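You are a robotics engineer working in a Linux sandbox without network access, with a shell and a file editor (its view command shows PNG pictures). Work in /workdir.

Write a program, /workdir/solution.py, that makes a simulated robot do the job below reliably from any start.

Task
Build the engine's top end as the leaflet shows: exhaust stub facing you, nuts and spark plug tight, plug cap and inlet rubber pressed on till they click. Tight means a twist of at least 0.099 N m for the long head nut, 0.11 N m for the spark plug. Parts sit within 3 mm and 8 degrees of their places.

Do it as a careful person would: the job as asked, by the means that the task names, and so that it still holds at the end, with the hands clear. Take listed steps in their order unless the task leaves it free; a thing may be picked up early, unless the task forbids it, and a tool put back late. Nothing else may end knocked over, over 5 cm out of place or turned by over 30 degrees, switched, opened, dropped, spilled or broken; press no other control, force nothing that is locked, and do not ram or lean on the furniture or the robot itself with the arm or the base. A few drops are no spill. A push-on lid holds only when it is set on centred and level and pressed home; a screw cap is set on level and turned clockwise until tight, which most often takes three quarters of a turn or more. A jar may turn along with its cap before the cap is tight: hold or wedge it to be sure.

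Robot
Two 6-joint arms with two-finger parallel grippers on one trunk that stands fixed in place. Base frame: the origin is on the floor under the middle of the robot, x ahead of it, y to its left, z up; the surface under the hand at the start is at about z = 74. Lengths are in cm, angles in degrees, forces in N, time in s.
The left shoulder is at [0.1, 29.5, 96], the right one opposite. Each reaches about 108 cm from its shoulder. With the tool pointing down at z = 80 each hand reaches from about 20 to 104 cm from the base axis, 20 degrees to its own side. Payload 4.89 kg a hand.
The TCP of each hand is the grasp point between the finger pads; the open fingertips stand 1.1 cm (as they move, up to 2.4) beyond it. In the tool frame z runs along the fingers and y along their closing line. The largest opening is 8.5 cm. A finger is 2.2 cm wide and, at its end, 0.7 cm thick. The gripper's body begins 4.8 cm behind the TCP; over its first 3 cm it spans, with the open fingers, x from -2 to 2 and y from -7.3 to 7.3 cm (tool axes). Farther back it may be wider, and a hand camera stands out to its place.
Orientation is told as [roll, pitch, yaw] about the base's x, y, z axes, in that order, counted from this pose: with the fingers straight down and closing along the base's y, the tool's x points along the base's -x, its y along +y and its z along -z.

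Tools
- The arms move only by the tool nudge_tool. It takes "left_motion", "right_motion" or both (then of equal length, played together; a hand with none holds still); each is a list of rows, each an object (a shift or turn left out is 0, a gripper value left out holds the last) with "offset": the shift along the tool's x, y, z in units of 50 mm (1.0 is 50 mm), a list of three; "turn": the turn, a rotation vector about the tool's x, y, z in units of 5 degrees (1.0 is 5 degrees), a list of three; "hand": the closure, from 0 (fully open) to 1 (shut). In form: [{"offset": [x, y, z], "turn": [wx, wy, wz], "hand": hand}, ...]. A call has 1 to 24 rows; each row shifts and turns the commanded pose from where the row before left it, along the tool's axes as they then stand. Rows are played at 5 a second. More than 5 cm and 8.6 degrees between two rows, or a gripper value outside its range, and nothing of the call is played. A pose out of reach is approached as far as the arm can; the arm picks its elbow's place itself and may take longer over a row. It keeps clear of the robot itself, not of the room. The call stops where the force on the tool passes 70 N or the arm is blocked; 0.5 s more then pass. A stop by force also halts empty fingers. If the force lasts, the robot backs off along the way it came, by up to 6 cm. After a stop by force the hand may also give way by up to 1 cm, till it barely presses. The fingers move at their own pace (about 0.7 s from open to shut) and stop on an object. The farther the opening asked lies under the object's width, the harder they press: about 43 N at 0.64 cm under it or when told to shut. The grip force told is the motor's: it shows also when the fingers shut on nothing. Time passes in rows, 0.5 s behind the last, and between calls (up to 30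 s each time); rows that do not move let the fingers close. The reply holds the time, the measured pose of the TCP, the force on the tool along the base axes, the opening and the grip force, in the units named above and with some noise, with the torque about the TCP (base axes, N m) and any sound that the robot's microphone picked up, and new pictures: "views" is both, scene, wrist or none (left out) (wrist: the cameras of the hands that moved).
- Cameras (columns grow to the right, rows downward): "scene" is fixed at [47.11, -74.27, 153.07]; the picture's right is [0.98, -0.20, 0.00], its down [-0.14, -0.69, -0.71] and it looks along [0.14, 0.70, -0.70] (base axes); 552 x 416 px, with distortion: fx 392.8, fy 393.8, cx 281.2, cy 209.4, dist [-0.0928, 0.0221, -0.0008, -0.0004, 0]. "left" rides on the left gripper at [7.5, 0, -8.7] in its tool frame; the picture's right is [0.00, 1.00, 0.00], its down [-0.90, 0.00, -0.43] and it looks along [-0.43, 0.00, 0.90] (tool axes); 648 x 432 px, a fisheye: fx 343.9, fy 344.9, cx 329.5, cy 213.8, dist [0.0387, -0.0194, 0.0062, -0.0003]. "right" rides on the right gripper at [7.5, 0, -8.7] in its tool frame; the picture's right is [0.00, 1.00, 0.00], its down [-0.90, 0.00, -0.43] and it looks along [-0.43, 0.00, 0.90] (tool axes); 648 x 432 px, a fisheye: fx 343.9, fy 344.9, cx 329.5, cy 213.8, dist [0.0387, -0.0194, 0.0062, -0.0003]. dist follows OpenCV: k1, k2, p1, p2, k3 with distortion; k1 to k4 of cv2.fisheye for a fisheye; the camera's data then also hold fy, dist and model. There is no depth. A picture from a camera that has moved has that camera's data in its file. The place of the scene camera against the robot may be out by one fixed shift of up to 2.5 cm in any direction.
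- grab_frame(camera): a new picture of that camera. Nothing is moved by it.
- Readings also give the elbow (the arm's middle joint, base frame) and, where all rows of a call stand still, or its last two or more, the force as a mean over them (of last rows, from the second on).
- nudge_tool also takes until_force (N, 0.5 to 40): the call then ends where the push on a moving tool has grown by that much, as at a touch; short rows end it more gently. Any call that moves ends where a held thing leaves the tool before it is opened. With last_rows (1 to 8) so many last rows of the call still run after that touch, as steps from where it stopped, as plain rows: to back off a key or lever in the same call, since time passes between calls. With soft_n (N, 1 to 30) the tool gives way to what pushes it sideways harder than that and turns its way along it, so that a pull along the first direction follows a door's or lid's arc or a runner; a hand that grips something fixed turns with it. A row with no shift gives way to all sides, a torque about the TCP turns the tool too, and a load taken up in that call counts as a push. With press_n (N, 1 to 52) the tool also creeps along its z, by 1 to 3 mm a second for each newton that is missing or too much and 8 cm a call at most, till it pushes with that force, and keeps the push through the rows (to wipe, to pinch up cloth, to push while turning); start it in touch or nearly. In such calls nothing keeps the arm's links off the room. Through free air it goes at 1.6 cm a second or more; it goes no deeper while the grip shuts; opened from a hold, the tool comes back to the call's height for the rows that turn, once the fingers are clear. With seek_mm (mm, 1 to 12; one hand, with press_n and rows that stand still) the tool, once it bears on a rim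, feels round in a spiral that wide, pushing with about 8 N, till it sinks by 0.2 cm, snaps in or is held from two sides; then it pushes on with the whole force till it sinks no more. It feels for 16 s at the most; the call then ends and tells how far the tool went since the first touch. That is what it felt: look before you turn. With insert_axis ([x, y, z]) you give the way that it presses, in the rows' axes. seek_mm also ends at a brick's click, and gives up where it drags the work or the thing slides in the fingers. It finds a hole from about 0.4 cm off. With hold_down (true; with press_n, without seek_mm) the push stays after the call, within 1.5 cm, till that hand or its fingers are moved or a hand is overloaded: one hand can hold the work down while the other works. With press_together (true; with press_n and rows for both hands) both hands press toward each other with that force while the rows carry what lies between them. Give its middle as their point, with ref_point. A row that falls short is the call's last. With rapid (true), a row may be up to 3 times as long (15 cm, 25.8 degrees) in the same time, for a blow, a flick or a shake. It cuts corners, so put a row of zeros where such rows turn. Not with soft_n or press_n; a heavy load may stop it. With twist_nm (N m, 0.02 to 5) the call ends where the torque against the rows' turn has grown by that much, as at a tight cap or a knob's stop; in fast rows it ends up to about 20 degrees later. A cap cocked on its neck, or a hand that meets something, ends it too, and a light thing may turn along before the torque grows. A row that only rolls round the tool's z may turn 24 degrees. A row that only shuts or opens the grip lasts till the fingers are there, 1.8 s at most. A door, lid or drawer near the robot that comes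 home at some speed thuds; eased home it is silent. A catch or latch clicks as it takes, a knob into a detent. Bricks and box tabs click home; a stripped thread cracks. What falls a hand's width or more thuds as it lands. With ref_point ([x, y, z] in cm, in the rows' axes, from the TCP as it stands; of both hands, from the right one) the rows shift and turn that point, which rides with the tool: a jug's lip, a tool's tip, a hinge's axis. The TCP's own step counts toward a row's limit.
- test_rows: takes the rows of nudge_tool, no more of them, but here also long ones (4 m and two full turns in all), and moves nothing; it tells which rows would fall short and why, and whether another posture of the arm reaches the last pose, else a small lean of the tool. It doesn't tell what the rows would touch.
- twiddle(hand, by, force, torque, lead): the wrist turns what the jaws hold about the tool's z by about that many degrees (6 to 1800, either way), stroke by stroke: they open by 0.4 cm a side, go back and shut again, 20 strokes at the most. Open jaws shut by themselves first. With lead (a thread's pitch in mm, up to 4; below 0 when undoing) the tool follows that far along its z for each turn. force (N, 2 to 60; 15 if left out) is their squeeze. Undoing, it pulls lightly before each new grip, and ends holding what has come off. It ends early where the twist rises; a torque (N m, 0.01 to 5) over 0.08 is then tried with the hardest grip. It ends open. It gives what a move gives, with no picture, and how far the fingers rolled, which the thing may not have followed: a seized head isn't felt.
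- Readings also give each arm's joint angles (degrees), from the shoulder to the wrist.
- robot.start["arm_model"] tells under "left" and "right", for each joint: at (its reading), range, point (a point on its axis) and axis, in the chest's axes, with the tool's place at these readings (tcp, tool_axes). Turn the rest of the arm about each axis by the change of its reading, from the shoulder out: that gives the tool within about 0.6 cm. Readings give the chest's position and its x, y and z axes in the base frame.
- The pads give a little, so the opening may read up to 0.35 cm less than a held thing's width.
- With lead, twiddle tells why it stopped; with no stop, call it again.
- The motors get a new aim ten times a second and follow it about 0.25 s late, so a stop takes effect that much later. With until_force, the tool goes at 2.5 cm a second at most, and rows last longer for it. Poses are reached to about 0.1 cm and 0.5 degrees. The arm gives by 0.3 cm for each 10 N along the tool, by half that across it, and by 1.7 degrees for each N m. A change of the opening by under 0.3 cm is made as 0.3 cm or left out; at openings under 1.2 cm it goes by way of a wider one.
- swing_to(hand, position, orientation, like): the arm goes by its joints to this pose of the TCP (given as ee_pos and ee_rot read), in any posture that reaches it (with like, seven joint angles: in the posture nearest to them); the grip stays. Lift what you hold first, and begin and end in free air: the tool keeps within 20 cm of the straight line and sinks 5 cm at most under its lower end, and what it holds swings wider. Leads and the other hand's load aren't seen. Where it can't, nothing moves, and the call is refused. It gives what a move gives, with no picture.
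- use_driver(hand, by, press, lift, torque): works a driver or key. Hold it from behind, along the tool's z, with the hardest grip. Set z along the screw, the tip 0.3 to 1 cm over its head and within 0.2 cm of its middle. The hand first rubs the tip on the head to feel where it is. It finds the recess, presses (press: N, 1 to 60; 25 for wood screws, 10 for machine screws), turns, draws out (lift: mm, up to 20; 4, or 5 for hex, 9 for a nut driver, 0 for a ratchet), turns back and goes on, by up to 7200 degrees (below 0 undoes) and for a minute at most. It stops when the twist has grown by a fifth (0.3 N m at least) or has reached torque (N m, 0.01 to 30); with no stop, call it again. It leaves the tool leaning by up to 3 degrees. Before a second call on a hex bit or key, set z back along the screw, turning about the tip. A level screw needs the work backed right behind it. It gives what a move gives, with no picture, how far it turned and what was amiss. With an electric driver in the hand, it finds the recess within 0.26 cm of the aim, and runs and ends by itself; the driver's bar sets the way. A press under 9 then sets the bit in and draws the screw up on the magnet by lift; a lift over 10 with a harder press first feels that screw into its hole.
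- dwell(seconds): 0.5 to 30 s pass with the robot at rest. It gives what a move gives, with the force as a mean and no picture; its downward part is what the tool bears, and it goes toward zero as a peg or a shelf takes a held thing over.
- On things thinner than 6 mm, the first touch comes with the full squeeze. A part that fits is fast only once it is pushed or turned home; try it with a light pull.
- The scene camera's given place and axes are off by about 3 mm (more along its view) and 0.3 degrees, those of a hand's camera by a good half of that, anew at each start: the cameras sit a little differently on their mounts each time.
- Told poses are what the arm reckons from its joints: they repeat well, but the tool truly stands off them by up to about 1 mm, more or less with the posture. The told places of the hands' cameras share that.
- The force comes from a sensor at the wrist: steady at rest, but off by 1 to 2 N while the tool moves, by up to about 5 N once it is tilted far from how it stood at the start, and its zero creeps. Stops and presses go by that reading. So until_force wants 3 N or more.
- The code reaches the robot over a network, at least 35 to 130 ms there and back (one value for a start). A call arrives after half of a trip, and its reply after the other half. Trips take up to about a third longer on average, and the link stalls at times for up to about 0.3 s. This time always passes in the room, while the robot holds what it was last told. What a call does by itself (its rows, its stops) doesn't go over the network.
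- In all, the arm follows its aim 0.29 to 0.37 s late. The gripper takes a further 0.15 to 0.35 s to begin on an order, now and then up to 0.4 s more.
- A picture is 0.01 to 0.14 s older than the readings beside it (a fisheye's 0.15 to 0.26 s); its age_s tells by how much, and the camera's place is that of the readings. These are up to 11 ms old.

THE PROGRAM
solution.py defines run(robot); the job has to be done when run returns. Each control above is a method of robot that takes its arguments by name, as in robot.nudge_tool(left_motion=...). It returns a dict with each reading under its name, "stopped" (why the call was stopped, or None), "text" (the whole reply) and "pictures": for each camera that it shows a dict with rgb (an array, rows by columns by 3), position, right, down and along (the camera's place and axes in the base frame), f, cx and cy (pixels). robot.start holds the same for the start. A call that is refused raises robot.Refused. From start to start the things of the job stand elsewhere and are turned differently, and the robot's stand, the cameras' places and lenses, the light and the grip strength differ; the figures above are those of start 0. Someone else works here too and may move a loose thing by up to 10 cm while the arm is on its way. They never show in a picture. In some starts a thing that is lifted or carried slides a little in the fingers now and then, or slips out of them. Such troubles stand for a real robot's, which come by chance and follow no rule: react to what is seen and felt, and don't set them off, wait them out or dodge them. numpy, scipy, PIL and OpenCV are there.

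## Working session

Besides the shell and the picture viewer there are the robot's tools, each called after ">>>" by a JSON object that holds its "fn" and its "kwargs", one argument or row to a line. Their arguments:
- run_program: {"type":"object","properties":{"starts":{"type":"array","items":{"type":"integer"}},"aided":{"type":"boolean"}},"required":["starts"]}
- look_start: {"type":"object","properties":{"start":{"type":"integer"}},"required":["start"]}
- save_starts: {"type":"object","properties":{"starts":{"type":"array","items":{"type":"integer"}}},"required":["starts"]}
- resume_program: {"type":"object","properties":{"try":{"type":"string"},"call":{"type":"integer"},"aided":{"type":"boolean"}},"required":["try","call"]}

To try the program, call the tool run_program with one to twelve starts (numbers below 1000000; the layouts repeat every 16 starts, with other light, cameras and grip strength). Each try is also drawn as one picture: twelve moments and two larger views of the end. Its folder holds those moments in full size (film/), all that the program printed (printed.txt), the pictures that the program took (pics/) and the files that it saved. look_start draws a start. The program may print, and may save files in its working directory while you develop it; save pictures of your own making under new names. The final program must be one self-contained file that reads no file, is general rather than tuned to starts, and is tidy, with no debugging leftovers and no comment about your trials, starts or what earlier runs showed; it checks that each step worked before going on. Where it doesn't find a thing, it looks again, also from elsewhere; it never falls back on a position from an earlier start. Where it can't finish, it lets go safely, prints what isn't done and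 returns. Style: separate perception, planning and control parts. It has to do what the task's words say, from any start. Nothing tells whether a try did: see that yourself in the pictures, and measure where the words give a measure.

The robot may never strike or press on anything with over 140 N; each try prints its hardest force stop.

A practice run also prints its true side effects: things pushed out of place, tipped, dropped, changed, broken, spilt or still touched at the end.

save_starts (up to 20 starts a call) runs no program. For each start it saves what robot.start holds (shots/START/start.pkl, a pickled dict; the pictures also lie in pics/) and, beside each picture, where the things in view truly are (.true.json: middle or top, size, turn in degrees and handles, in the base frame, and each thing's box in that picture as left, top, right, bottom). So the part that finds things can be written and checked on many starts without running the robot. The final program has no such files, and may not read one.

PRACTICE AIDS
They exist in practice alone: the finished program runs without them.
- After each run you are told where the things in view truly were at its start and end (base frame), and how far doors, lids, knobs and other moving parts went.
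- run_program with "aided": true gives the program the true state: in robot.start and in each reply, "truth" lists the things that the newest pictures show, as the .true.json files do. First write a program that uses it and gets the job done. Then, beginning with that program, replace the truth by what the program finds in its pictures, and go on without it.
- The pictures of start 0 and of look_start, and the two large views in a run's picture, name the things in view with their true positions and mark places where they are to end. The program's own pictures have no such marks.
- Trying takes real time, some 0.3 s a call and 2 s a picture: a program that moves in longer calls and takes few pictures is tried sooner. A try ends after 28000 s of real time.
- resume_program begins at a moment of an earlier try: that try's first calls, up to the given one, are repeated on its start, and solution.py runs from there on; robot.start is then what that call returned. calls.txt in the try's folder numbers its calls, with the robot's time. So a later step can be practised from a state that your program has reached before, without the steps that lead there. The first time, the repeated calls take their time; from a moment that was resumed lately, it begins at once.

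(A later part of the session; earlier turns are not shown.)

```bash
cd /workdir; ls; ls src dev; wc -l src/*.py solution.py; head -40 runs/039_start110/log.txt | cut -c1-220
```

```text
__pycache__
bak
bak.sh
build.py
dev
log.txt
mont.py
pics
pr.sh
runs
shots
solution.py
src
start0
v
dev:
_s205.py
_state.py
_x54.py
ba.py
base0.py
chaos.py
dow.py
dw.pkl
dwcmp.py
ed.py
engines.pkl
epi.py
lg.py
lib.py
lint.py
m_eng.py
m_parts.py
m_parts2.py
m_parts3.py
mkresume.py
pads.py
s1.py
sec.py
show.py
surveys.pkl
t_a.py
t_arm.py
t_arm2.py
t_block.py
t_block2.py
t_board.py
t_close.py
t_cop.py
t_cover.py
t_cue.py
t_dowel.py
t_dw.py
t_dw2.py
t_dw3.py
t_eng.py
t_held.py
t_held2.py
t_held3.py
t_hh.py
t_map.py
t_plan.py
t_push.py
t_rail.py
t_rub.py
t_shove.py
t_shove2.py
t_stub.py
t_stub2.py
t_table.py
t_tight.py
t_tilt.py
t_tumb.py
t_w.py
t_world.py
trace.py
world1.pkl
world10.pkl
world12.pkl
world14.pkl
world16.pkl
world18.pkl
world20.pkl
world23.pkl
world25.pkl
world27.pkl
world3.pkl
world5.pkl
world6.pkl
world8.pkl
x1.py
x10.py
x11.py
x2.py
x20.py
x3.py
x30.py
x31.py
x32.py
x4.py
x40.py
x41.py
x42.py
x5.py
x50.py
x51.py
x52.py
x53.py
x54.py
x55.py
x56.py
x6.py
x7.py
x8.py
x9.py
xlib.py

src:
a_geometry.py
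b_shapes.py
c_fit.py
d_find.py
e_plan1.py
e_plan2_sight.py
e_plan3_grasp.py
f_control.py
g_scout.py
h_job.py
   266 src/a_geometry.py
   277 src/b_shapes.py
   184 src/c_fit.py
   337 src/d_find.py
   157 src/e_plan1.py
    40 src/e_plan2_sight.py
   402 src/e_plan3_grasp.py
   251 src/f_control.py
   173 src/g_scout.py
   466 src/h_job.py
  2553 solution.py
  5106 total
   4    2.3 detect crankcase v[1, 2]: [64.37 -7.33 73.99] c0.27 s0.70
   6    8.1    . l 10  [ 44.8   -4.18 108.47] w 8.51 g 0.1 F [0.  0.  0.5] Tz -0.01 
  10   16.3    . l 1  [ 73.89   8.35 106.75] w 8.51 g 0.0 F [-0.5  0.   0.5] Tz 0.03 
  13   20.3    . l 10  [ 67.85  25.32 107.41] w 8.51 g 0.0 F [-0.4 -0.3  0.4] Tz 0.01 
  16   25.2    . l 14  [ 46.37  20.26 108.27] w 8.51 g 0.1 F [-0.2 -0.7  0.4] Tz -0.01 
  20   33.1    . r 14  [ 44.33 -28.5  107.71] w 8.51 g 0.0 F [-1.5  0.   0.7] Tz -0.05 
  23   39.8    . r 23  [ 75.91 -21.38 104.84] w 8.51 g 0.0 F [0.4 0.6 0.1] Tz -0.01 
  26   45.1    . r 15  [ 69.75 -46.76 108.22] w 8.51 g 0.0 F [ 0.4 -0.2  0.2] Tz -0.01 
  29   49.4    . r 11  [ 46.4  -48.85 108.25] w 8.51 g 0.0 F [0.4 0.2 0.4] Tz 0.0 
  31   50.5 detect crankcase v[9, 10]: [64.43 -7.09 73.96] c0.22 s0.70
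  31   50.5 detect leaflet v[9, 10]: [85.83 -6.86 74.  ] c0.15 s0.60; [ 39.46 -74.38  74.  ] c0.07 s0.55
  31   50.5 detect washer board v[9, 10]: [ 57.76 -43.49  73.93] c0.77 s0.94; [79.38 16.69 73.97] c0.20 s0.40
  31   50.5 detect gasket rack v[9, 10]: [ 66.06 -45.77  73.98] c0.44 s0.33; [ 49.18 -44.25  73.99] c0.38 s0.31
  31   50.5 detect barrel v[9, 10]: [47.72 -3.64 77.39] c0.36 s0.81 z1.00; [48.14 23.81 77.39] c0.20 s0.23 z1.00
  31   50.5 detect head v[9, 10]: [48.33 25.91 75.25] c0.29 s0.62 z1.00
  31   50.5 detect green gasket v[9, 10]: [72.88 11.26 75.74] c0.57 s0.90 z1.00
  31   50.5 detect copper gasket v[9, 10]: [74.02 25.2  75.76] c0.43 s0.77 z1.00; [ 58.08 -51.48  74.99] c0.08 s0.27 z1.00; [ 58.72 -53.    75.  ] c0.08 s0.22 z1.00
  31   50.5 detect inlet rubber v[9, 10]: [ 85.45 -49.4   75.49] c0.63 s0.83 z1.00; [ 51.67 -18.05  75.8 ] c0.12 s0.34 z0.00
  31   50.5 detect plug cap v[9, 10]: [ 45.01 -44.05  75.93] c0.62 s0.85 z0.00
  31   50.5 detect head nut v[9, 10]: [75.33 -5.81 74.62] c0.52 s0.82 z-0.00; [ 63.76 -23.14  74.63] c0.47 s0.86 z-0.00; [ 74.8  -16.95  74.65] c0.38 s0.95 z0.00; [ 44.39 -18.48  74.61] c0.38 s0.91 z-0.00
  31   50.5 detect spark plug v[9, 10]: [ 41.7  -33.77  75.04] c0.44 s0.77 z0.00; [ 53.97 -41.14  75.95] c0.16 s0.38 z0.00; [ 53.81 -44.84  75.95] c0.13 s0.44 z0.00; [ 53.25 -50.01  75.95] c0.13 s0.40 z0.00; [ 38.98 -69.
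  31   50.5 detect washer v[9, 10]: [ 53.1  -51.11  75.79] c0.35 s0.88 z1.00; [ 54.55 -34.67  75.79] c0.29 s0.92 z1.00; [ 53.57 -45.63  75.79] c0.31 s0.89 z1.00; [ 54.06 -40.15  75.8 ] c0.32 s0.87 z1.00; [ 59.39 -20.96  
  31   50.5 detect dowel v[9, 10]: [ 52.72 -16.47  74.8 ] c0.58 s0.62 z1.00; [56.64  2.01 74.8 ] c0.54 s0.59 z1.00; [ 82.5  -19.74  74.58] c0.13 s0.55 z-0.00
  31   50.5 ==== inlet rubber (0.0, -9.82)
  31   50.5 plan right cost 0.14 lean 0 open 5.0 direct True
  32   85.1    . r 19  [ 83.31 -48.47  84.3 ] w 8.51 g 0.1 F [-0.5  0.3 -0.6] Tz 0.0 
  35   90.6    . r 16  [ 83.59 -44.38  82.88] w 8.51 g 0.0 F [ 1.5 -1.  -1.4] Tz -0.07 
  37   91.7 detect inlet rubber v[11, 12]: [ 85.54 -49.34  75.46] c0.36 s0.80 z1.00
  37   91.7 plan right cost 0.07 lean 0 open 5.0 direct True
  37   91.7 -- pick [ 85.54 -49.34  75.46] z1.00
  38  100.9    . r 17  [ 85.5  -49.37  83.32] w 4.92 g 0.0 F [-0.1  0.5 -0.2] Tz 0.01 
  40  102.0 again v13 s0.79/0.80 d[-0.01  0.02  0.  ]
  42  105.7    . r 7 {'until_force': 5} [ 85.52 -49.38  77.52] w 4.92 g 0.0 F [-0.2  0.6 -0.1] Tz 0.02 
  43  107.2    . r 2  [ 85.51 -49.38  77.55] w 3.26 g 3.0 F [-0.7  0.3  0.6] Tz 0.01 
  47  111.4 held v14 s0.70 n206 d[ 0.02 -0.    0.  ] a0.3
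  48  115.9    . r 20  [ 75.38 -30.01  97.46] w 3.11 g 0.2 F [-0.3  0.3  0. ] Tz 0.01 heard: thud | stopped in row 13 (right hand): the held thing left the tool; the commanded pose is now the measured one
  48  115.9 SETBACK the right arm did not get through (stopped in row 13 (right hand): the held thing left the tool; the commanded pose is now the measured one)
  48  115.9    route [[-15.0, 51.0, 63.0, 113.0, 90.0, -122.0], [-6.0, 33.0, 68.0, 101.0, 90.0, -113.0], [11.0, 24.0, 93.0, 117.0, 90.0, -124.0]] target [ 64.46 -16.93  92.78] z[ 0. -0. -1.] y-45 at [ 75.38 -30.01  97.46
  49  117.3    . r 2  [ 75.37 -29.99  97.45] w 4.22 g 0.0 F [ 0.1  0.2 -0.3] Tz 0.01 
  50  119.0 plan right cost 0.05 lean 0 open 5.0 direct True
```

```bash
cd /workdir; cat src/g_scout.py
```

```text
# ======================================================================================
# Control: taking the pictures that perception needs
# ======================================================================================

TABLE = 74.0
STOCK = {ENGINE: 1, LEAFLET: 1, BOARD: 1, RACK: 1, BARREL: 1, HEAD: 1, GREEN: 1, COPPER: 1,
         RUBBER: 1, CAP: 1, NUT: 4, PLUG: 1, WASHER: 4, DOWEL: 2}


class Scout:
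    """Looks for things with the hand cameras and keeps the world up to date."""

    AREA = (-34, -68), (34, 52)
    OUTLOOKS = {'left': [((-16, 0), (-26, 4)), ((14, 4), (8, 14)), ((6, 26), (0, 30)), ((-16, 26), (-24, 28))],
                'right': [((-16, -16), (-24, -18)), ((14, -10), (8, -20)), ((8, -40), (0, -42)), ((-16, -40), (-24, -42))]}

    def __init__(self, crew):
        self.crew, self.world = crew, crew.world
        self.guesses, self.blanks = [], []
        self.surveys = 0
        self.searches = {}  # for each kind, how often it has been searched for since it last fell

    def view_from(self, arm, target, eyes, costs, floor=None):
        planner = self.crew.planner(arm, [FULL_OPENING], self.world.things, floor)
        tools = vantages(planner, arm.mount, arm.joints, target, eyes, costs, self.world.relief())
        self.crew.travel(arm, tools, FULL_OPENING, floor)
        return arm.look()

    def close_views(self, arm, target, distance, taken=()):
        """Two views of a point from different sides."""
        views = []
        for _ in range(2):
            views.append(self.view_from(arm, target, *close_eyes(target, distance, [*taken, *views])))
        return views

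    def overviews(self, middle):
        """Views from high up that cover the table round `middle`; each survey takes them from other places."""
        aside = 9 * min(self.surveys, 1) * level(130 * self.surveys)
        offsets = lattice(15, 5, (-3, 0, 4))
        floor = None if self.world.loose(ENGINE) else self.world.table + 27.5
        self.surveys += 1
        views = []
        for arm in self.crew.arms:
            for target, eye in self.OUTLOOKS[arm.side]:
                with contextlib.suppress(Setback):
                    views.append((arm, self.view_from(arm, middle + (*target, 0), middle + (*eye, 40) + aside + offsets,
                                                      np.linalg.norm(offsets, axis=1) / 12, floor)))
        return views

    def comb(self, point):
        """Closer views that cover the table round a point."""
        offsets, views = lattice(12, 4, (0, 4, 8)), []
        for target in (*point[:2], self.world.table) + lattice(16, 16) @ turn(Z, 30 * self.surveys)[:3, :3]:
            if self.world.inland(target) > 0:
                with contextlib.suppress(Setback):
                    eyes = target + 26 * Z + offsets
                    views.append(self.view_from(self.crew.nearest(point), target, eyes, np.linalg.norm(offsets, axis=1) / 10))
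        return views

    def begin(self):
        """Measures the cameras' seats and finds the crankcase, and then all else."""
        views = [(arm, arm.look()) for arm in self.crew.arms]
        middle = np.r_[np.mean([arm.kinematics.points[0][:2] for arm in self.crew.arms], 0) + (68, 0), self.world.table]
        engines = detect(ENGINE, Mosaic([view for _, view in views], middle[:2] - 33, middle[:2] + 33, self.world.table), self.world, 1)
        if engines and engines[0].belief > 0.05:
            middle = engines[0].pose[:3, 3]
        for _ in range(3):
            views += self.overviews(middle)
            for arm in self.crew.arms:
                own = [view for bearer, view in views if bearer is arm]
                arm.mount = measure_mount([view for view in own if view.width > FULL_OPENING - 0.2] or own)
                for view in own:
                    view.seat(arm.mount)
            self.take_stock([view for _, view in views], middle, STOCK)
            if self.world.loose(ENGINE):
                return
        raise Setback('the crankcase was not found')

    def take_stock(self, views, middle, kinds):
        """Finds anew the loose things of these kinds; the less likely finds are kept as guesses."""
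        world = self.world
        world.things = [thing for thing in world.things if thing.fitted or thing.kind not in kinds]
        self.guesses = [thing for thing in self.guesses if thing.kind not in kinds]
        mosaic = Mosaic(views, *(middle[:2] + self.AREA), world.table)
        world.outline = mosaic.table_outline(world.table)
        for kind in kinds:
            wanted = STOCK[kind] - sum(thing.kind is kind for thing in world.things)
            found = detect(kind, mosaic, world, wanted + (4 if kind.little else 1)) if wanted > 0 else []
            self.doubt(found)
            for thing in found:
                if not kind.height:
                    thing.pose = upright((*thing.pose[:2, 3], world.table), heading(thing.pose[:3, 0]))
            found = sorted((thing for thing in found if thing.belief > 0.04), key=lambda thing: -thing.belief)
            world.things += found[:wanted]
            self.guesses += found[wanted:]

    def note_lost(self, kind, point):
        """Expects a part that has fallen from this point on the floor below it."""
        self.world.things.append(Thing(kind, pose((*point[:2], self.world.floor(point)))))
        self.world.falls[kind], self.searches[kind] = point, 0
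        self.guesses = [thing for thing in self.guesses if thing.kind is not kind]

    def give_up(self, thing):
        """Forgets a find that has come to nothing."""
        self.world.things = [other for other in self.world.things if other is not thing]
        self.blanks.append((thing.kind, thing.middle))

    def doubt(self, finds):
        """Thinks less of finds at spots where others have come to nothing."""
        for thing in finds:
            thing.contrast *= 0.4 ** sum(kind is thing.kind and flat_distance(spot, thing.middle) < 1.2 for kind, spot in self.blanks)

    def search_engine(self, kind):
        """Looks whether a part has stayed on top of the engine; gives it or None."""
        top = apply(self.world.engine, (0, 0, max(self.world.ledges)))
        views = self.close_views(self.crew.nearest(top), top, 22)
        thing = detect_aloft(kind, views + self.close_views(self.crew.nearest(top), top, 22, views), self.world)
        if thing:
            self.world.things.append(thing)
        return thing

    def search(self, kind):
        """Looks for a part all over the table, or every third time on the engine if it fell near that."""
        middle, count = self.world.engine[:3, 3], self.searches.get(kind, 0)
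        point = self.world.falls.get(kind, middle)
        self.searches[kind] = count + 1
        if count % 3 == 1 and flat_distance(point, middle) < 14:
            self.search_engine(kind)
        else:
            views = [view for _, view in self.overviews(middle)] + self.comb(middle if count % 3 else point)
            self.take_stock(views, middle, [kind for kind in STOCK if kind.height])

    def likeliest(self, kind):
        """The loose thing that is most likely of this kind; searches if none is known."""
        while not self.world.loose(kind):
            guesses = [thing for thing in self.guesses if thing.kind is kind]
            if guesses:
                self.guesses.remove(guesses[0])
                self.world.things.append(guesses[0])
            elif self.searches.get(kind, 0) < 5:
                self.search(kind)
            else:
                raise DeadEnd(f'no {kind.name} was found')
        return max(self.world.loose(kind), key=lambda thing: thing.belief)

    def close_up(self, arm, thing):
        """Looks closely at a thing, or for it nearby if it has been moved; gives it as it is now."""
        world, views = self.world, []
        if thing.middle[2] > world.table + 10:
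            world.things.remove(thing)
            thing = self.search_engine(thing.kind)
            if thing:
                return thing
            raise Setback('the part is no longer on the engine')
        for _ in range(7):
            views += self.close_views(arm, thing.middle, (19 if thing.small else 25) + 3 * len(views), views)
            world.things.remove(thing)
            finds = detect(thing.kind, Mosaic(views, thing.middle[:2] - 17, thing.middle[:2] + 17, world.table), world, 3, thing.middle)
            self.doubt(other for other in finds if flat_distance(other.middle, thing.middle) >= 2.5)
            found = min(filter(is_sure, finds), default=None,
                        key=lambda other: flat_distance(other.middle, thing.middle) - 30 * other.belief)
            if found and flat_distance(found.middle, thing.middle) < 2.5:
                world.things.append(found)
                return found
            if len(views) > 2:
                self.give_up(thing)
                if not found:
                    break
                thing, views = found, []
            world.things.append(thing)
        raise Setback(f'the {thing.kind.name} is not where it seemed to be')
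```

```bash
cd /workdir; cat src/d_find.py
```

```text
# ======================================================================================
# Perception: finding the things of the job
# ======================================================================================

def measure_mount(views):
    """The camera's pose in the tool frame, from pictures that show the fully open fingers."""
    fitter = EdgeFitter(open_pad_edges(), views, riding=True, hand=False)
    rough = fitter.search([np.eye(4)], lattice(0.5, 0.05, (-0.4, -0.2, 0, 0.2, 0.4)), 1.0)[0][1]
    fit = fitter.refine(rough, (0.3, 0.3, 0.3, 0.15, 0.15, 0.15), (3, 2, 2, 1.5), about=CAMERA_MOUNT[:3, 3])
    return inverse(fit.pose) @ inverse(views[0].tool) @ views[0].camera


@dataclass(eq=False)
class Thing:
    kind: Kind
    pose: np.ndarray
    contrast: float = 1.0  # how its colour stands out
    support: float = 1.0   # the share of its edges that were seen
    fitted: bool = False

    @property
    def belief(self):
        return self.contrast * self.support ** self.kind.rigour

    @property
    def small(self):
        """Whether it is light enough to give way to a finger."""
        return self.kind.little and not self.fitted

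    @property
    def middle(self):
        return apply(self.pose, (0, 0, self.kind.height / 2))


class World:
    """What is known of the table and the things on it."""

    def __init__(self, table):
        self.table, self.outline, self.things = table, None, []
        self.falls = {}  # for each kind, from where a part of it last fell

    def inland(self, spot):
        """How far a spot lies within the table's outline."""
        return np.inf if self.outline is None else cv2.pointPolygonTest(self.outline, (float(spot[0]), float(spot[1])), True)

    @property
    def engine(self):
        return self.loose(ENGINE)[0].pose

    @property
    def ledges(self):
        """The heights above the table at which a part may stay on the engine, as far as that is built."""
        kinds = [thing.kind for thing in self.things if thing.fitted]
        return (22.2, 22.85, 23.55) if HEAD in kinds else (20.8, 21.3) if BARREL in kinds else (DECK, PISTON_TOP)

    def loose(self, kind):
        return [thing for thing in self.things if thing.kind is kind and not thing.fitted]

    def placed(self, without=()):
        return [(thing.kind.shape, thing.pose) for thing in self.things if thing not in without]

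    def relief(self, without=()):
        """All that may hide a thing which lies on the table or on a slab."""
        return [(thing.kind.shape.relief if thing.kind in (ENGINE, BOARD, RACK) else thing.kind.shape, thing.pose)
                for thing in self.things if thing not in without]

    def floor(self, spots):
        """The height of the table, or of the slab on it, at these spots (x, y)."""
        spots = np.asarray(spots, float)[..., :2]
        heights = np.full(spots.shape[:-1], self.table)
        for thing in self.things:
            if thing.kind in (ENGINE, BOARD, RACK):
                local = (spots - thing.pose[:2, 3]) @ thing.pose[:2, :2]
                on = np.all((local > thing.kind.patch.min(0)) & (local < thing.kind.patch.max(0)), -1)
                heights = np.where(on, self.table + thing.kind.patch_height, heights)
        return heights


class Mosaic:
    """Views laid onto a level grid, in which patches of a kind's colour are looked for."""

    STEP = 0.25

    def __init__(self, views, low, high, table):
        self.views = views
        self.grid = np.stack(np.meshgrid(*(np.arange(a, b, self.STEP) for a, b in zip(low, high)), indexing='ij'), -1)
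        self.hands = [view.covered_by([(hand_shape(view.width), view.tool)]) for view in views]
        around = pose(np.r_[np.add(low, high) / 2, table])
        self.shades = []
        for view, hand in zip(views, self.hands):
            uv = view.project(apply(around, lattice(45, 1.5)))
            uv = uv[view.inside(uv) & (sample(hand, uv) == 0)]
            self.shades.append(view.shades(np.r_[uv, [view.centre]]))

    def layer(self, cue, heights, hiders):
        """The cue's mean over the views at these heights, and how well each cell is seen (0 to 1)."""
        points = np.dstack([self.grid, np.broadcast_to(heights, self.grid.shape[:2])])
        total, seen = 0.0, 1e-6
        for view, hand, shades in zip(self.views, self.hands, self.shades):
            clear = 1 - cv2.dilate(hand | view.covered_by(hiders), np.ones((3, 3))).astype(np.float32)
            uv = view.project(points)
            weight = sample(clear, uv) * view.inside(uv) * (2000 / np.sum((points - view.eye) ** 2, -1)) ** 1.5
            total = total + weight * sample(cue(*shades.transpose(2, 0, 1)).astype(np.float32), uv)
            seen = seen + weight
        return (total / seen).astype(np.float32), (seen / (seen + 0.3)).astype(np.float32)

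    def table_outline(self, table):
        """The rectangle round the largest plain area."""
        plain = ndimage.binary_opening(self.layer(greyish, table, [])[0] > 0.55, np.ones((9, 9)))
        labels, count = ndimage.label(plain)
        if count:
            cells = self.grid[labels == 1 + np.argmax(np.bincount(labels.flat)[1:])]
            return cv2.boxPoints(cv2.minAreaRect(cells.astype(np.float32)))
        return None

    def patches(self, kind, heights, hiders):
        """Where the kind's patch stands out most from its surroundings, as (contrast, x, y, yaw)."""
        layer, seen = self.layer(kind.cue, heights + kind.patch_height, hiders)
        size = np.linalg.norm(kind.patch, axis=1).max()
        moat = round(0.45 * kind.radius / self.STEP)
        rim = moat + int(np.clip(0.6 * size, 0.75, 1.75) / self.STEP)
        half = int(size / self.STEP) + rim + 1
        cells = np.mgrid[-half:half + 1, -half:half + 1]
        bearings, solid = np.degrees(np.arctan2(*cells)), np.hypot(*cells) * self.STEP >= kind.hole
        bands = [np.abs(wrap(bearings - a, 180)) < 23 for a in (0, 45, 90, 135)] if kind.yaws is ROUND else [1]

        def mean(kernel, slack):
            kernel = kernel / kernel.sum()
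            return cv2.filter2D(layer * seen, -1, kernel) / (cv2.filter2D(seen, -1, kernel) + slack)
        contrasts = []
        for yaw in kind.yaws:
            corners = kind.patch @ turn(Z, yaw)[:2, :2].T / self.STEP + half
            inside = cv2.fillConvexPoly(np.zeros(bearings.shape, np.float32), np.round(8 * corners[:, ::-1]).astype(np.int32), 1, shift=3)
            away = ndimage.distance_transform_edt(1 - inside)
            around = ((away > moat + 0.2) & (away < rim + 0.2)).astype(np.float32)
            contrasts.append(mean(inside * solid, 0.15) - np.max([mean(around * band, 0.01) for band in bands], 0))
        best, turned = np.max(contrasts, 0), np.take(kind.yaws, np.argmax(contrasts, 0))
        tops = (best == ndimage.maximum_filter(best, int(max(size, 1.2) / self.STEP) * 2 - 1)) & (best > 0.04)
        return list(zip(best[tops], *self.grid[tops].T, turned[tops]))


def rests(kind, world, x, y, yaw):
    """For each way in which a thing may rest on a level floor, its poses with its patch at x, y and turned by yaw."""
    floor = float(world.floor((x, y)))
    if not kind.radius:
        heights = [world.table] if kind.height == 0 else [floor] + [world.table + RAIL_TOP] * kind.flat
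        alike = range(0, int(kind.period), 360 if kind.yaws is FACING else kind.yaws.stop)
        return [[upright((x, y, z), yaw + a) for z in heights for a in alike]]
    turns = range(0, 180, 20) if kind.yaws is ROUND else (-12, 0, 12)
    ends = (0, 180) if kind in (PLUG, CAP) else (0,)
    on_side = [upright((x, y, floor), yaw + a + end) @ lying(kind.height, kind.radius) for a in turns for end in ends]
    on_end = [upright((x, y, floor), a) for a in np.arange(0, kind.period, 20)]
    return [on_side] if kind is PLUG else [on_side, on_end]


def views_of(point, views, hiders, most):
    """The nearest views that show a point."""
    def shows(view):
        spot = np.array([point])
        return view.inside(view.project(spot), 15)[0] and not view.behind_hand(spot)[0] and not hidden_by(hiders, spot, view.eye)[0]
    return sorted(filter(shows, views), key=lambda view: np.linalg.norm(view.eye - point))[:most]


def pixel_size(fitter, place):
    return np.mean([np.linalg.norm(view.eye - place[:3, 3]) / view.focal[0] for view in fitter.views])


def best_fit(fitter, starts, reach, freedom, shiny=False):
    """The best fit that grows from any of the starting poses, each of which may be off by `reach`.

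    The highlight on a shiny thing looks like an edge at first, so more finds are followed up, and the poses beside them too.
    """
    pixel = pixel_size(fitter, starts[0])
    blur = 1.5 if reach < 20 * pixel else 3.0
    rough = fitter.search(starts, lattice(reach, max(1.4 * blur * pixel, reach / 14)), blur, keep=9 if shiny else 3)
    fits = sorted((fitter.refine(place, freedom) for score, place in rough if shiny or score >= 0.8 * rough[0][0]),
                  key=lambda fit: -fit.support)
    if shiny and fits[0].support < 0.8:
        fits += [fitter.refine(moved(fit.pose, offset), freedom, (3, 2, 2, 1.5)) for fit in fits[:3] for offset in lattice(0.3, 0.3)]
    return max(fits, key=lambda fit: fit.support)


def tumbles(kind, step=20):
    """Poses that cover all the ways in which a part may lie, with its middle over the origin and its lowest point level with it."""
    slants = range(0, 181 if kind in (BARREL, HEAD, PLUG, CAP) else 91, step)
    poses = [turn(level(bearing), slant) @ turn(Z, yaw) @ shift(z=-kind.height / 2) for slant in slants
             for bearing in np.linspace(0, 360, round(360 / step * math.sin(math.radians(slant))) + 1, endpoint=False)
             for yaw in np.arange(0, 1 if kind.radius else kind.period, 18)]
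    return [shift(z=-apply(place, kind.shape.corners)[:, 2].min()) @ place for place in poses]


def wobbles(kind, place, degrees):
    """A pose, and the same turned both ways about each of the part's axes."""
    middle = place @ shift(z=kind.height / 2)
    return [place] + [middle @ turn(axis, a) @ shift(z=-kind.height / 2) for axis in (X, Y, Z) for a in (-degrees, degrees)]


def free_fit(fitter, starts):
    """The best fit that grows from these poses with no way of resting assumed; one that shows few edges counts less."""
    fits = [fitter.refine(place, (0.5, 0.5, 0.5, 8, 8, 8)) for place in starts]
    return max((replace(fit, support=fit.support * min(1, fit.count / (0.4 * len(fitter.shape.points)))) for fit in fits),
               key=lambda fit: fit.support)


def fit_tumbled(kind, views, hiders, spot, reach, floors):
    """Fits a part that lies at any slant within `reach` of a spot (x, y), with its lowest point near one of these heights."""
    fitter, centre = EdgeFitter(kind.shape, views, kind.tint, hiders), shift(*spot, floors[0])
    pixel, step = pixel_size(fitter, centre), max(np.linalg.norm(np.ptp(kind.shape.box, axis=0)) / 13, 0.3)
    found = EdgeFitter(kind.shape, views, kind.tint).search(
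        [centre @ tumble for tumble in tumbles(kind)], lattice(reach, step, np.subtract(floors, floors[0])), round(step / pixel / 1.5), 12)
    for share, keep in ((0.5, 8), (0.35, 5), (0.2, 3)):
        starts = [wobble for _, place in found for wobble in wobbles(kind, place, 18 * share)]
        found = fitter.search(starts, share * step * lattice(1, 1, (-1, 0, 1)), max(1, round(share * step / pixel / 1.3)), keep)
    starts = [place @ turn(Z, a) for _, place in found for a in ((0, 20, 40) if kind.period == 60 else (0,))]
    return free_fit(fitter, starts)


def fit_propped(fitter, kind, place, table):
    """Fits a large part near a level pose, as if one of its sides rested on a slab."""
    starts = [turn(level(bearing), slant) @ pose(axes=place[:3, :3]) @ turn(Z, yaw) @ shift(z=-kind.patch_height)
              for slant in (6, 13) for bearing in range(0, 360, 45) for yaw in range(0, int(kind.period), 90)]
    starts = [shift(*place[:2, 3], table - apply(start, kind.shape.corners)[:, 2].min()) @ start for start in starts]
    return free_fit(fitter, [start for _, start in fitter.search(starts, lattice(0.9, 0.3, (0, 0.45, 0.9)), 2.0, keep=8)])


def fit_loose(kind, views, world, spot, reach, hiders, leaning):
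    """Fits a thing that rests near spot (x, y, yaw): on a level floor, or `leaning` if that suits the pictures far better."""
    fitter = EdgeFitter(kind.shape, views, kind.tint, hiders)
    best = max((best_fit(fitter, starts, reach, (0.5, 0.5, 0.03, 0.3, 0.3, 8), kind is DOWEL) for starts in rests(kind, world, *spot)),
               key=lambda fit: fit.support)
    if not leaning or best.support > (0.85 if kind.radius else 0.65):
        return best
    fits = [] if kind.little else [fit_propped(fitter, kind, best.pose, world.table)]
    if not fits or fits[0].support < 0.6:
        floors = world.table + np.arange(0, RAIL_TOP + 0.1, 0.42 if kind.little else 0.85)
        fits.append(fit_tumbled(kind, views, hiders, spot[:2], 1.5 if kind.little else 4, floors))
    return max([best] + [fit for fit in fits if fit.support > max(best.support + 0.1, 0.68 if kind.little else 0.5)
                         and apply(fit.pose, kind.shape.corners)[:, 2].min() > world.table - 0.4], key=lambda fit: fit.support)


def turn_to_stub(fit, views, hiders):
    """A fit of the barrel in that quarter turn in which its exhaust stub shows; it counts less unless that is plain."""
    places = [fit.pose @ turn(Z, a) for a in range(0, 360, 90)]
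    stubs = [EdgeFitter(STUB, views, others=[(BARREL.shape, place), *hiders]).refine(place, (0.05, 0.05, 0.05, 0.1, 0.1, 0.5), (2, 1.5))
             for place in places]
    scores = np.array([stub.support * min(1, stub.count / 100) for stub in stubs])
    second, first = np.sort(scores)[-2:]
    return replace(fit, pose=places[np.argmax(scores)], support=fit.support * ramp(first - second, 0.1, 0.3))


def is_apart(thing, placed):
    """Whether a part keeps out of these (shape, pose) pairs, as a real one must."""
    points = apply(thing.pose, thing.kind.shape.points[::3])
    if thing.kind.radius:
        points = np.r_[points, (points + thing.middle) / 2]
    return not thing.kind.height or all(np.mean(shape.distance(apply(inverse(place), points), 1) < -0.2) < 0.12 for shape, place in placed)


def detect(kind, mosaic, world, most, near=None):
    """Things that may be of this kind and are not known yet, the likeliest first. Close views give a point to look `near`."""
    slabs = world.loose(BOARD) + world.loose(RACK)
    hiders = world.relief(slabs if kind.height < 0.5 else [])
    layers = [(world.floor(mosaic.grid) if kind.little else world.table, hiders)]
    if kind.flat or kind.little and kind in world.falls:
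        layers.append((world.table + RAIL_TOP, world.relief(slabs + world.loose(HEAD) * (kind in world.falls))))
    patches = [patch for layer in layers for patch in mosaic.patches(kind, *layer) if kind is LEAFLET or world.inland(patch[1:3]) > 0]
    patches.sort(key=lambda patch: -patch[0] * (1 if near is None else 1 + 5 / (1 + flat_distance(patch[1:3], near) ** 2 / 4)))
    things = []
    for contrast, x, y, yaw in patches[:most * len(layers)]:
        point = x, y, world.floor((x, y)) + kind.patch_height + 0.3
        views = views_of(point, mosaic.views, layers[-1][1] if kind.little else [], 4)
        if views:
            leaning = near is not None and len(views) > 1 and (contrast > 0.12 or not kind.little)
            fit = fit_loose(kind, views, world, (x, y, yaw), {ENGINE: 5, LEAFLET: 8, DOWEL: 0.7}.get(kind, 1.2), hiders, leaning)
            if kind is BARREL and near is not None:
                fit = turn_to_stub(fit, views, hiders)
            thing = Thing(kind, fit.pose, contrast, fit.support)
            if is_apart(thing, hiders):
                things.append(thing)
                if near is not None and is_sure(thing) and flat_distance(thing.middle, near) < 1:
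                    break
    things.sort(key=lambda thing: -thing.belief)
    return [thing for i, thing in enumerate(things) if all(flat_distance(thing.middle, better.middle) > 1 for better in things[:i])]


def detect_aloft(kind, views, world):
    """The part of this kind that has stayed on top of the engine, or None."""
    floors = world.table + (np.array(world.ledges) if kind.little else np.arange(min(world.ledges), STUD_TOP + 1))
    fits = [fit_tumbled(kind, views, world.placed(), spot[:2], 2.0, floors) for spot in apply(world.engine, lattice(3.6, 3.6))]
    things = [Thing(kind, fit.pose, 0.5, fit.support) for fit in fits if fit.support > 0.6]
    return max((thing for thing in things if is_apart(thing, world.placed())), key=lambda thing: thing.support, default=None)


def is_sure(thing):
    """Whether a find from close views can be trusted."""
    return thing.support > 0.45 and (thing.belief > 0.1 or not thing.small) or thing.support > 0.6 and thing.belief > 0.05


def fit_again(thing, view, world):
    """The fit of a known thing that is seen from a new place, near where it was."""
    fitter = EdgeFitter(thing.kind.shape, [view], thing.kind.tint, world.relief([thing]))
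    return best_fit(fitter, [thing.pose], 0.4, (0.2, 0.2, 0.005, 0.1, 0.1, 1), thing.kind is DOWEL)


def fit_held(kind, view, hold):
    """The fit of a held part in the tool frame: near `hold`, unless the picture plainly shows that it has slid."""
    fitter = EdgeFitter(SQUEEZED_RUBBER if kind is RUBBER else kind.shape, [view], kind.tint, riding=True)
    if kind is RUBBER:
        hold = hold @ turn(Z, heading(hold[1]) - 90)
    holds = [hold @ turn(Z, a) for a in ((0, 15, 30, 45) if kind.period == 60 else (0,))]
    holds.append(fitter.search(holds, np.outer(np.linspace(-0.25, 0.25, 11), X), 1.0)[0][1])
    steady = max((fitter.refine(place, (0.15, 0.03, 0.01, 0.5, 1, 0.5), (3, 2, 2, 1.5)) for place in holds),
                 key=lambda fit: fit.support - 0.3 * gap(fit.pose, hold)[0])
    if steady.support > 0.65:
        return steady
    pads, down = shift(z=fingertip(view.width) - 0.5), -view.tool[2, :3] * [1, 0, 1]
    starts = [pads @ turn(Y, tip) @ inverse(pads) @ moved(steady.pose, sag * down) @ turn(Z, spin) for tip in range(-24, 25, 4)
              for sag in (0, 0.25, 0.5, 0.8, 1.1) for spin in (range(-15, 16, 3) if kind is HEAD else [0])]
    rough = fitter.search(starts, lattice(0.2, 0.05)[:, [0, 2, 1]], 1.0, keep=5)
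    slid = max((fitter.refine(place, (0.2, 0.03, 0.2, 1, 4, 1), (3, 2, 2, 1.5)) for _, place in rough), key=lambda fit: fit.support)
    return slid if slid.support > steady.support + 0.3 and slid.count > 0.8 * steady.count else steady


def sight_engine(view, world, hiders=()):
    """How the crankcase seems moved in a new view, as far as that shows enough of it. The world follows by a part of that."""
    body = [thing for thing in world.things if thing.kind is ENGINE or thing.fitted]
    large = [thing for thing in body if thing.kind in (ENGINE, BARREL, HEAD)]
    shape = Assembly([(thing.kind.shape, inverse(world.engine) @ thing.pose) for thing in large])
    fitter = EdgeFitter(shape, [view], others=world.placed(large) + list(hiders))
    fit = best_fit(fitter, [world.engine], 0.4, (0.3, 0.3, 0.01, 0.03, 0.03, 0.3))
    trust = ramp(fit.count - 600 * gap(fit.pose, world.engine)[0], 100, 300)
    seen, learnt = (blend(world.engine, fit.pose, share * trust) @ inverse(world.engine) for share in (1, 0.35))
    for thing in body:
        thing.pose = learnt @ thing.pose
    return seen
```

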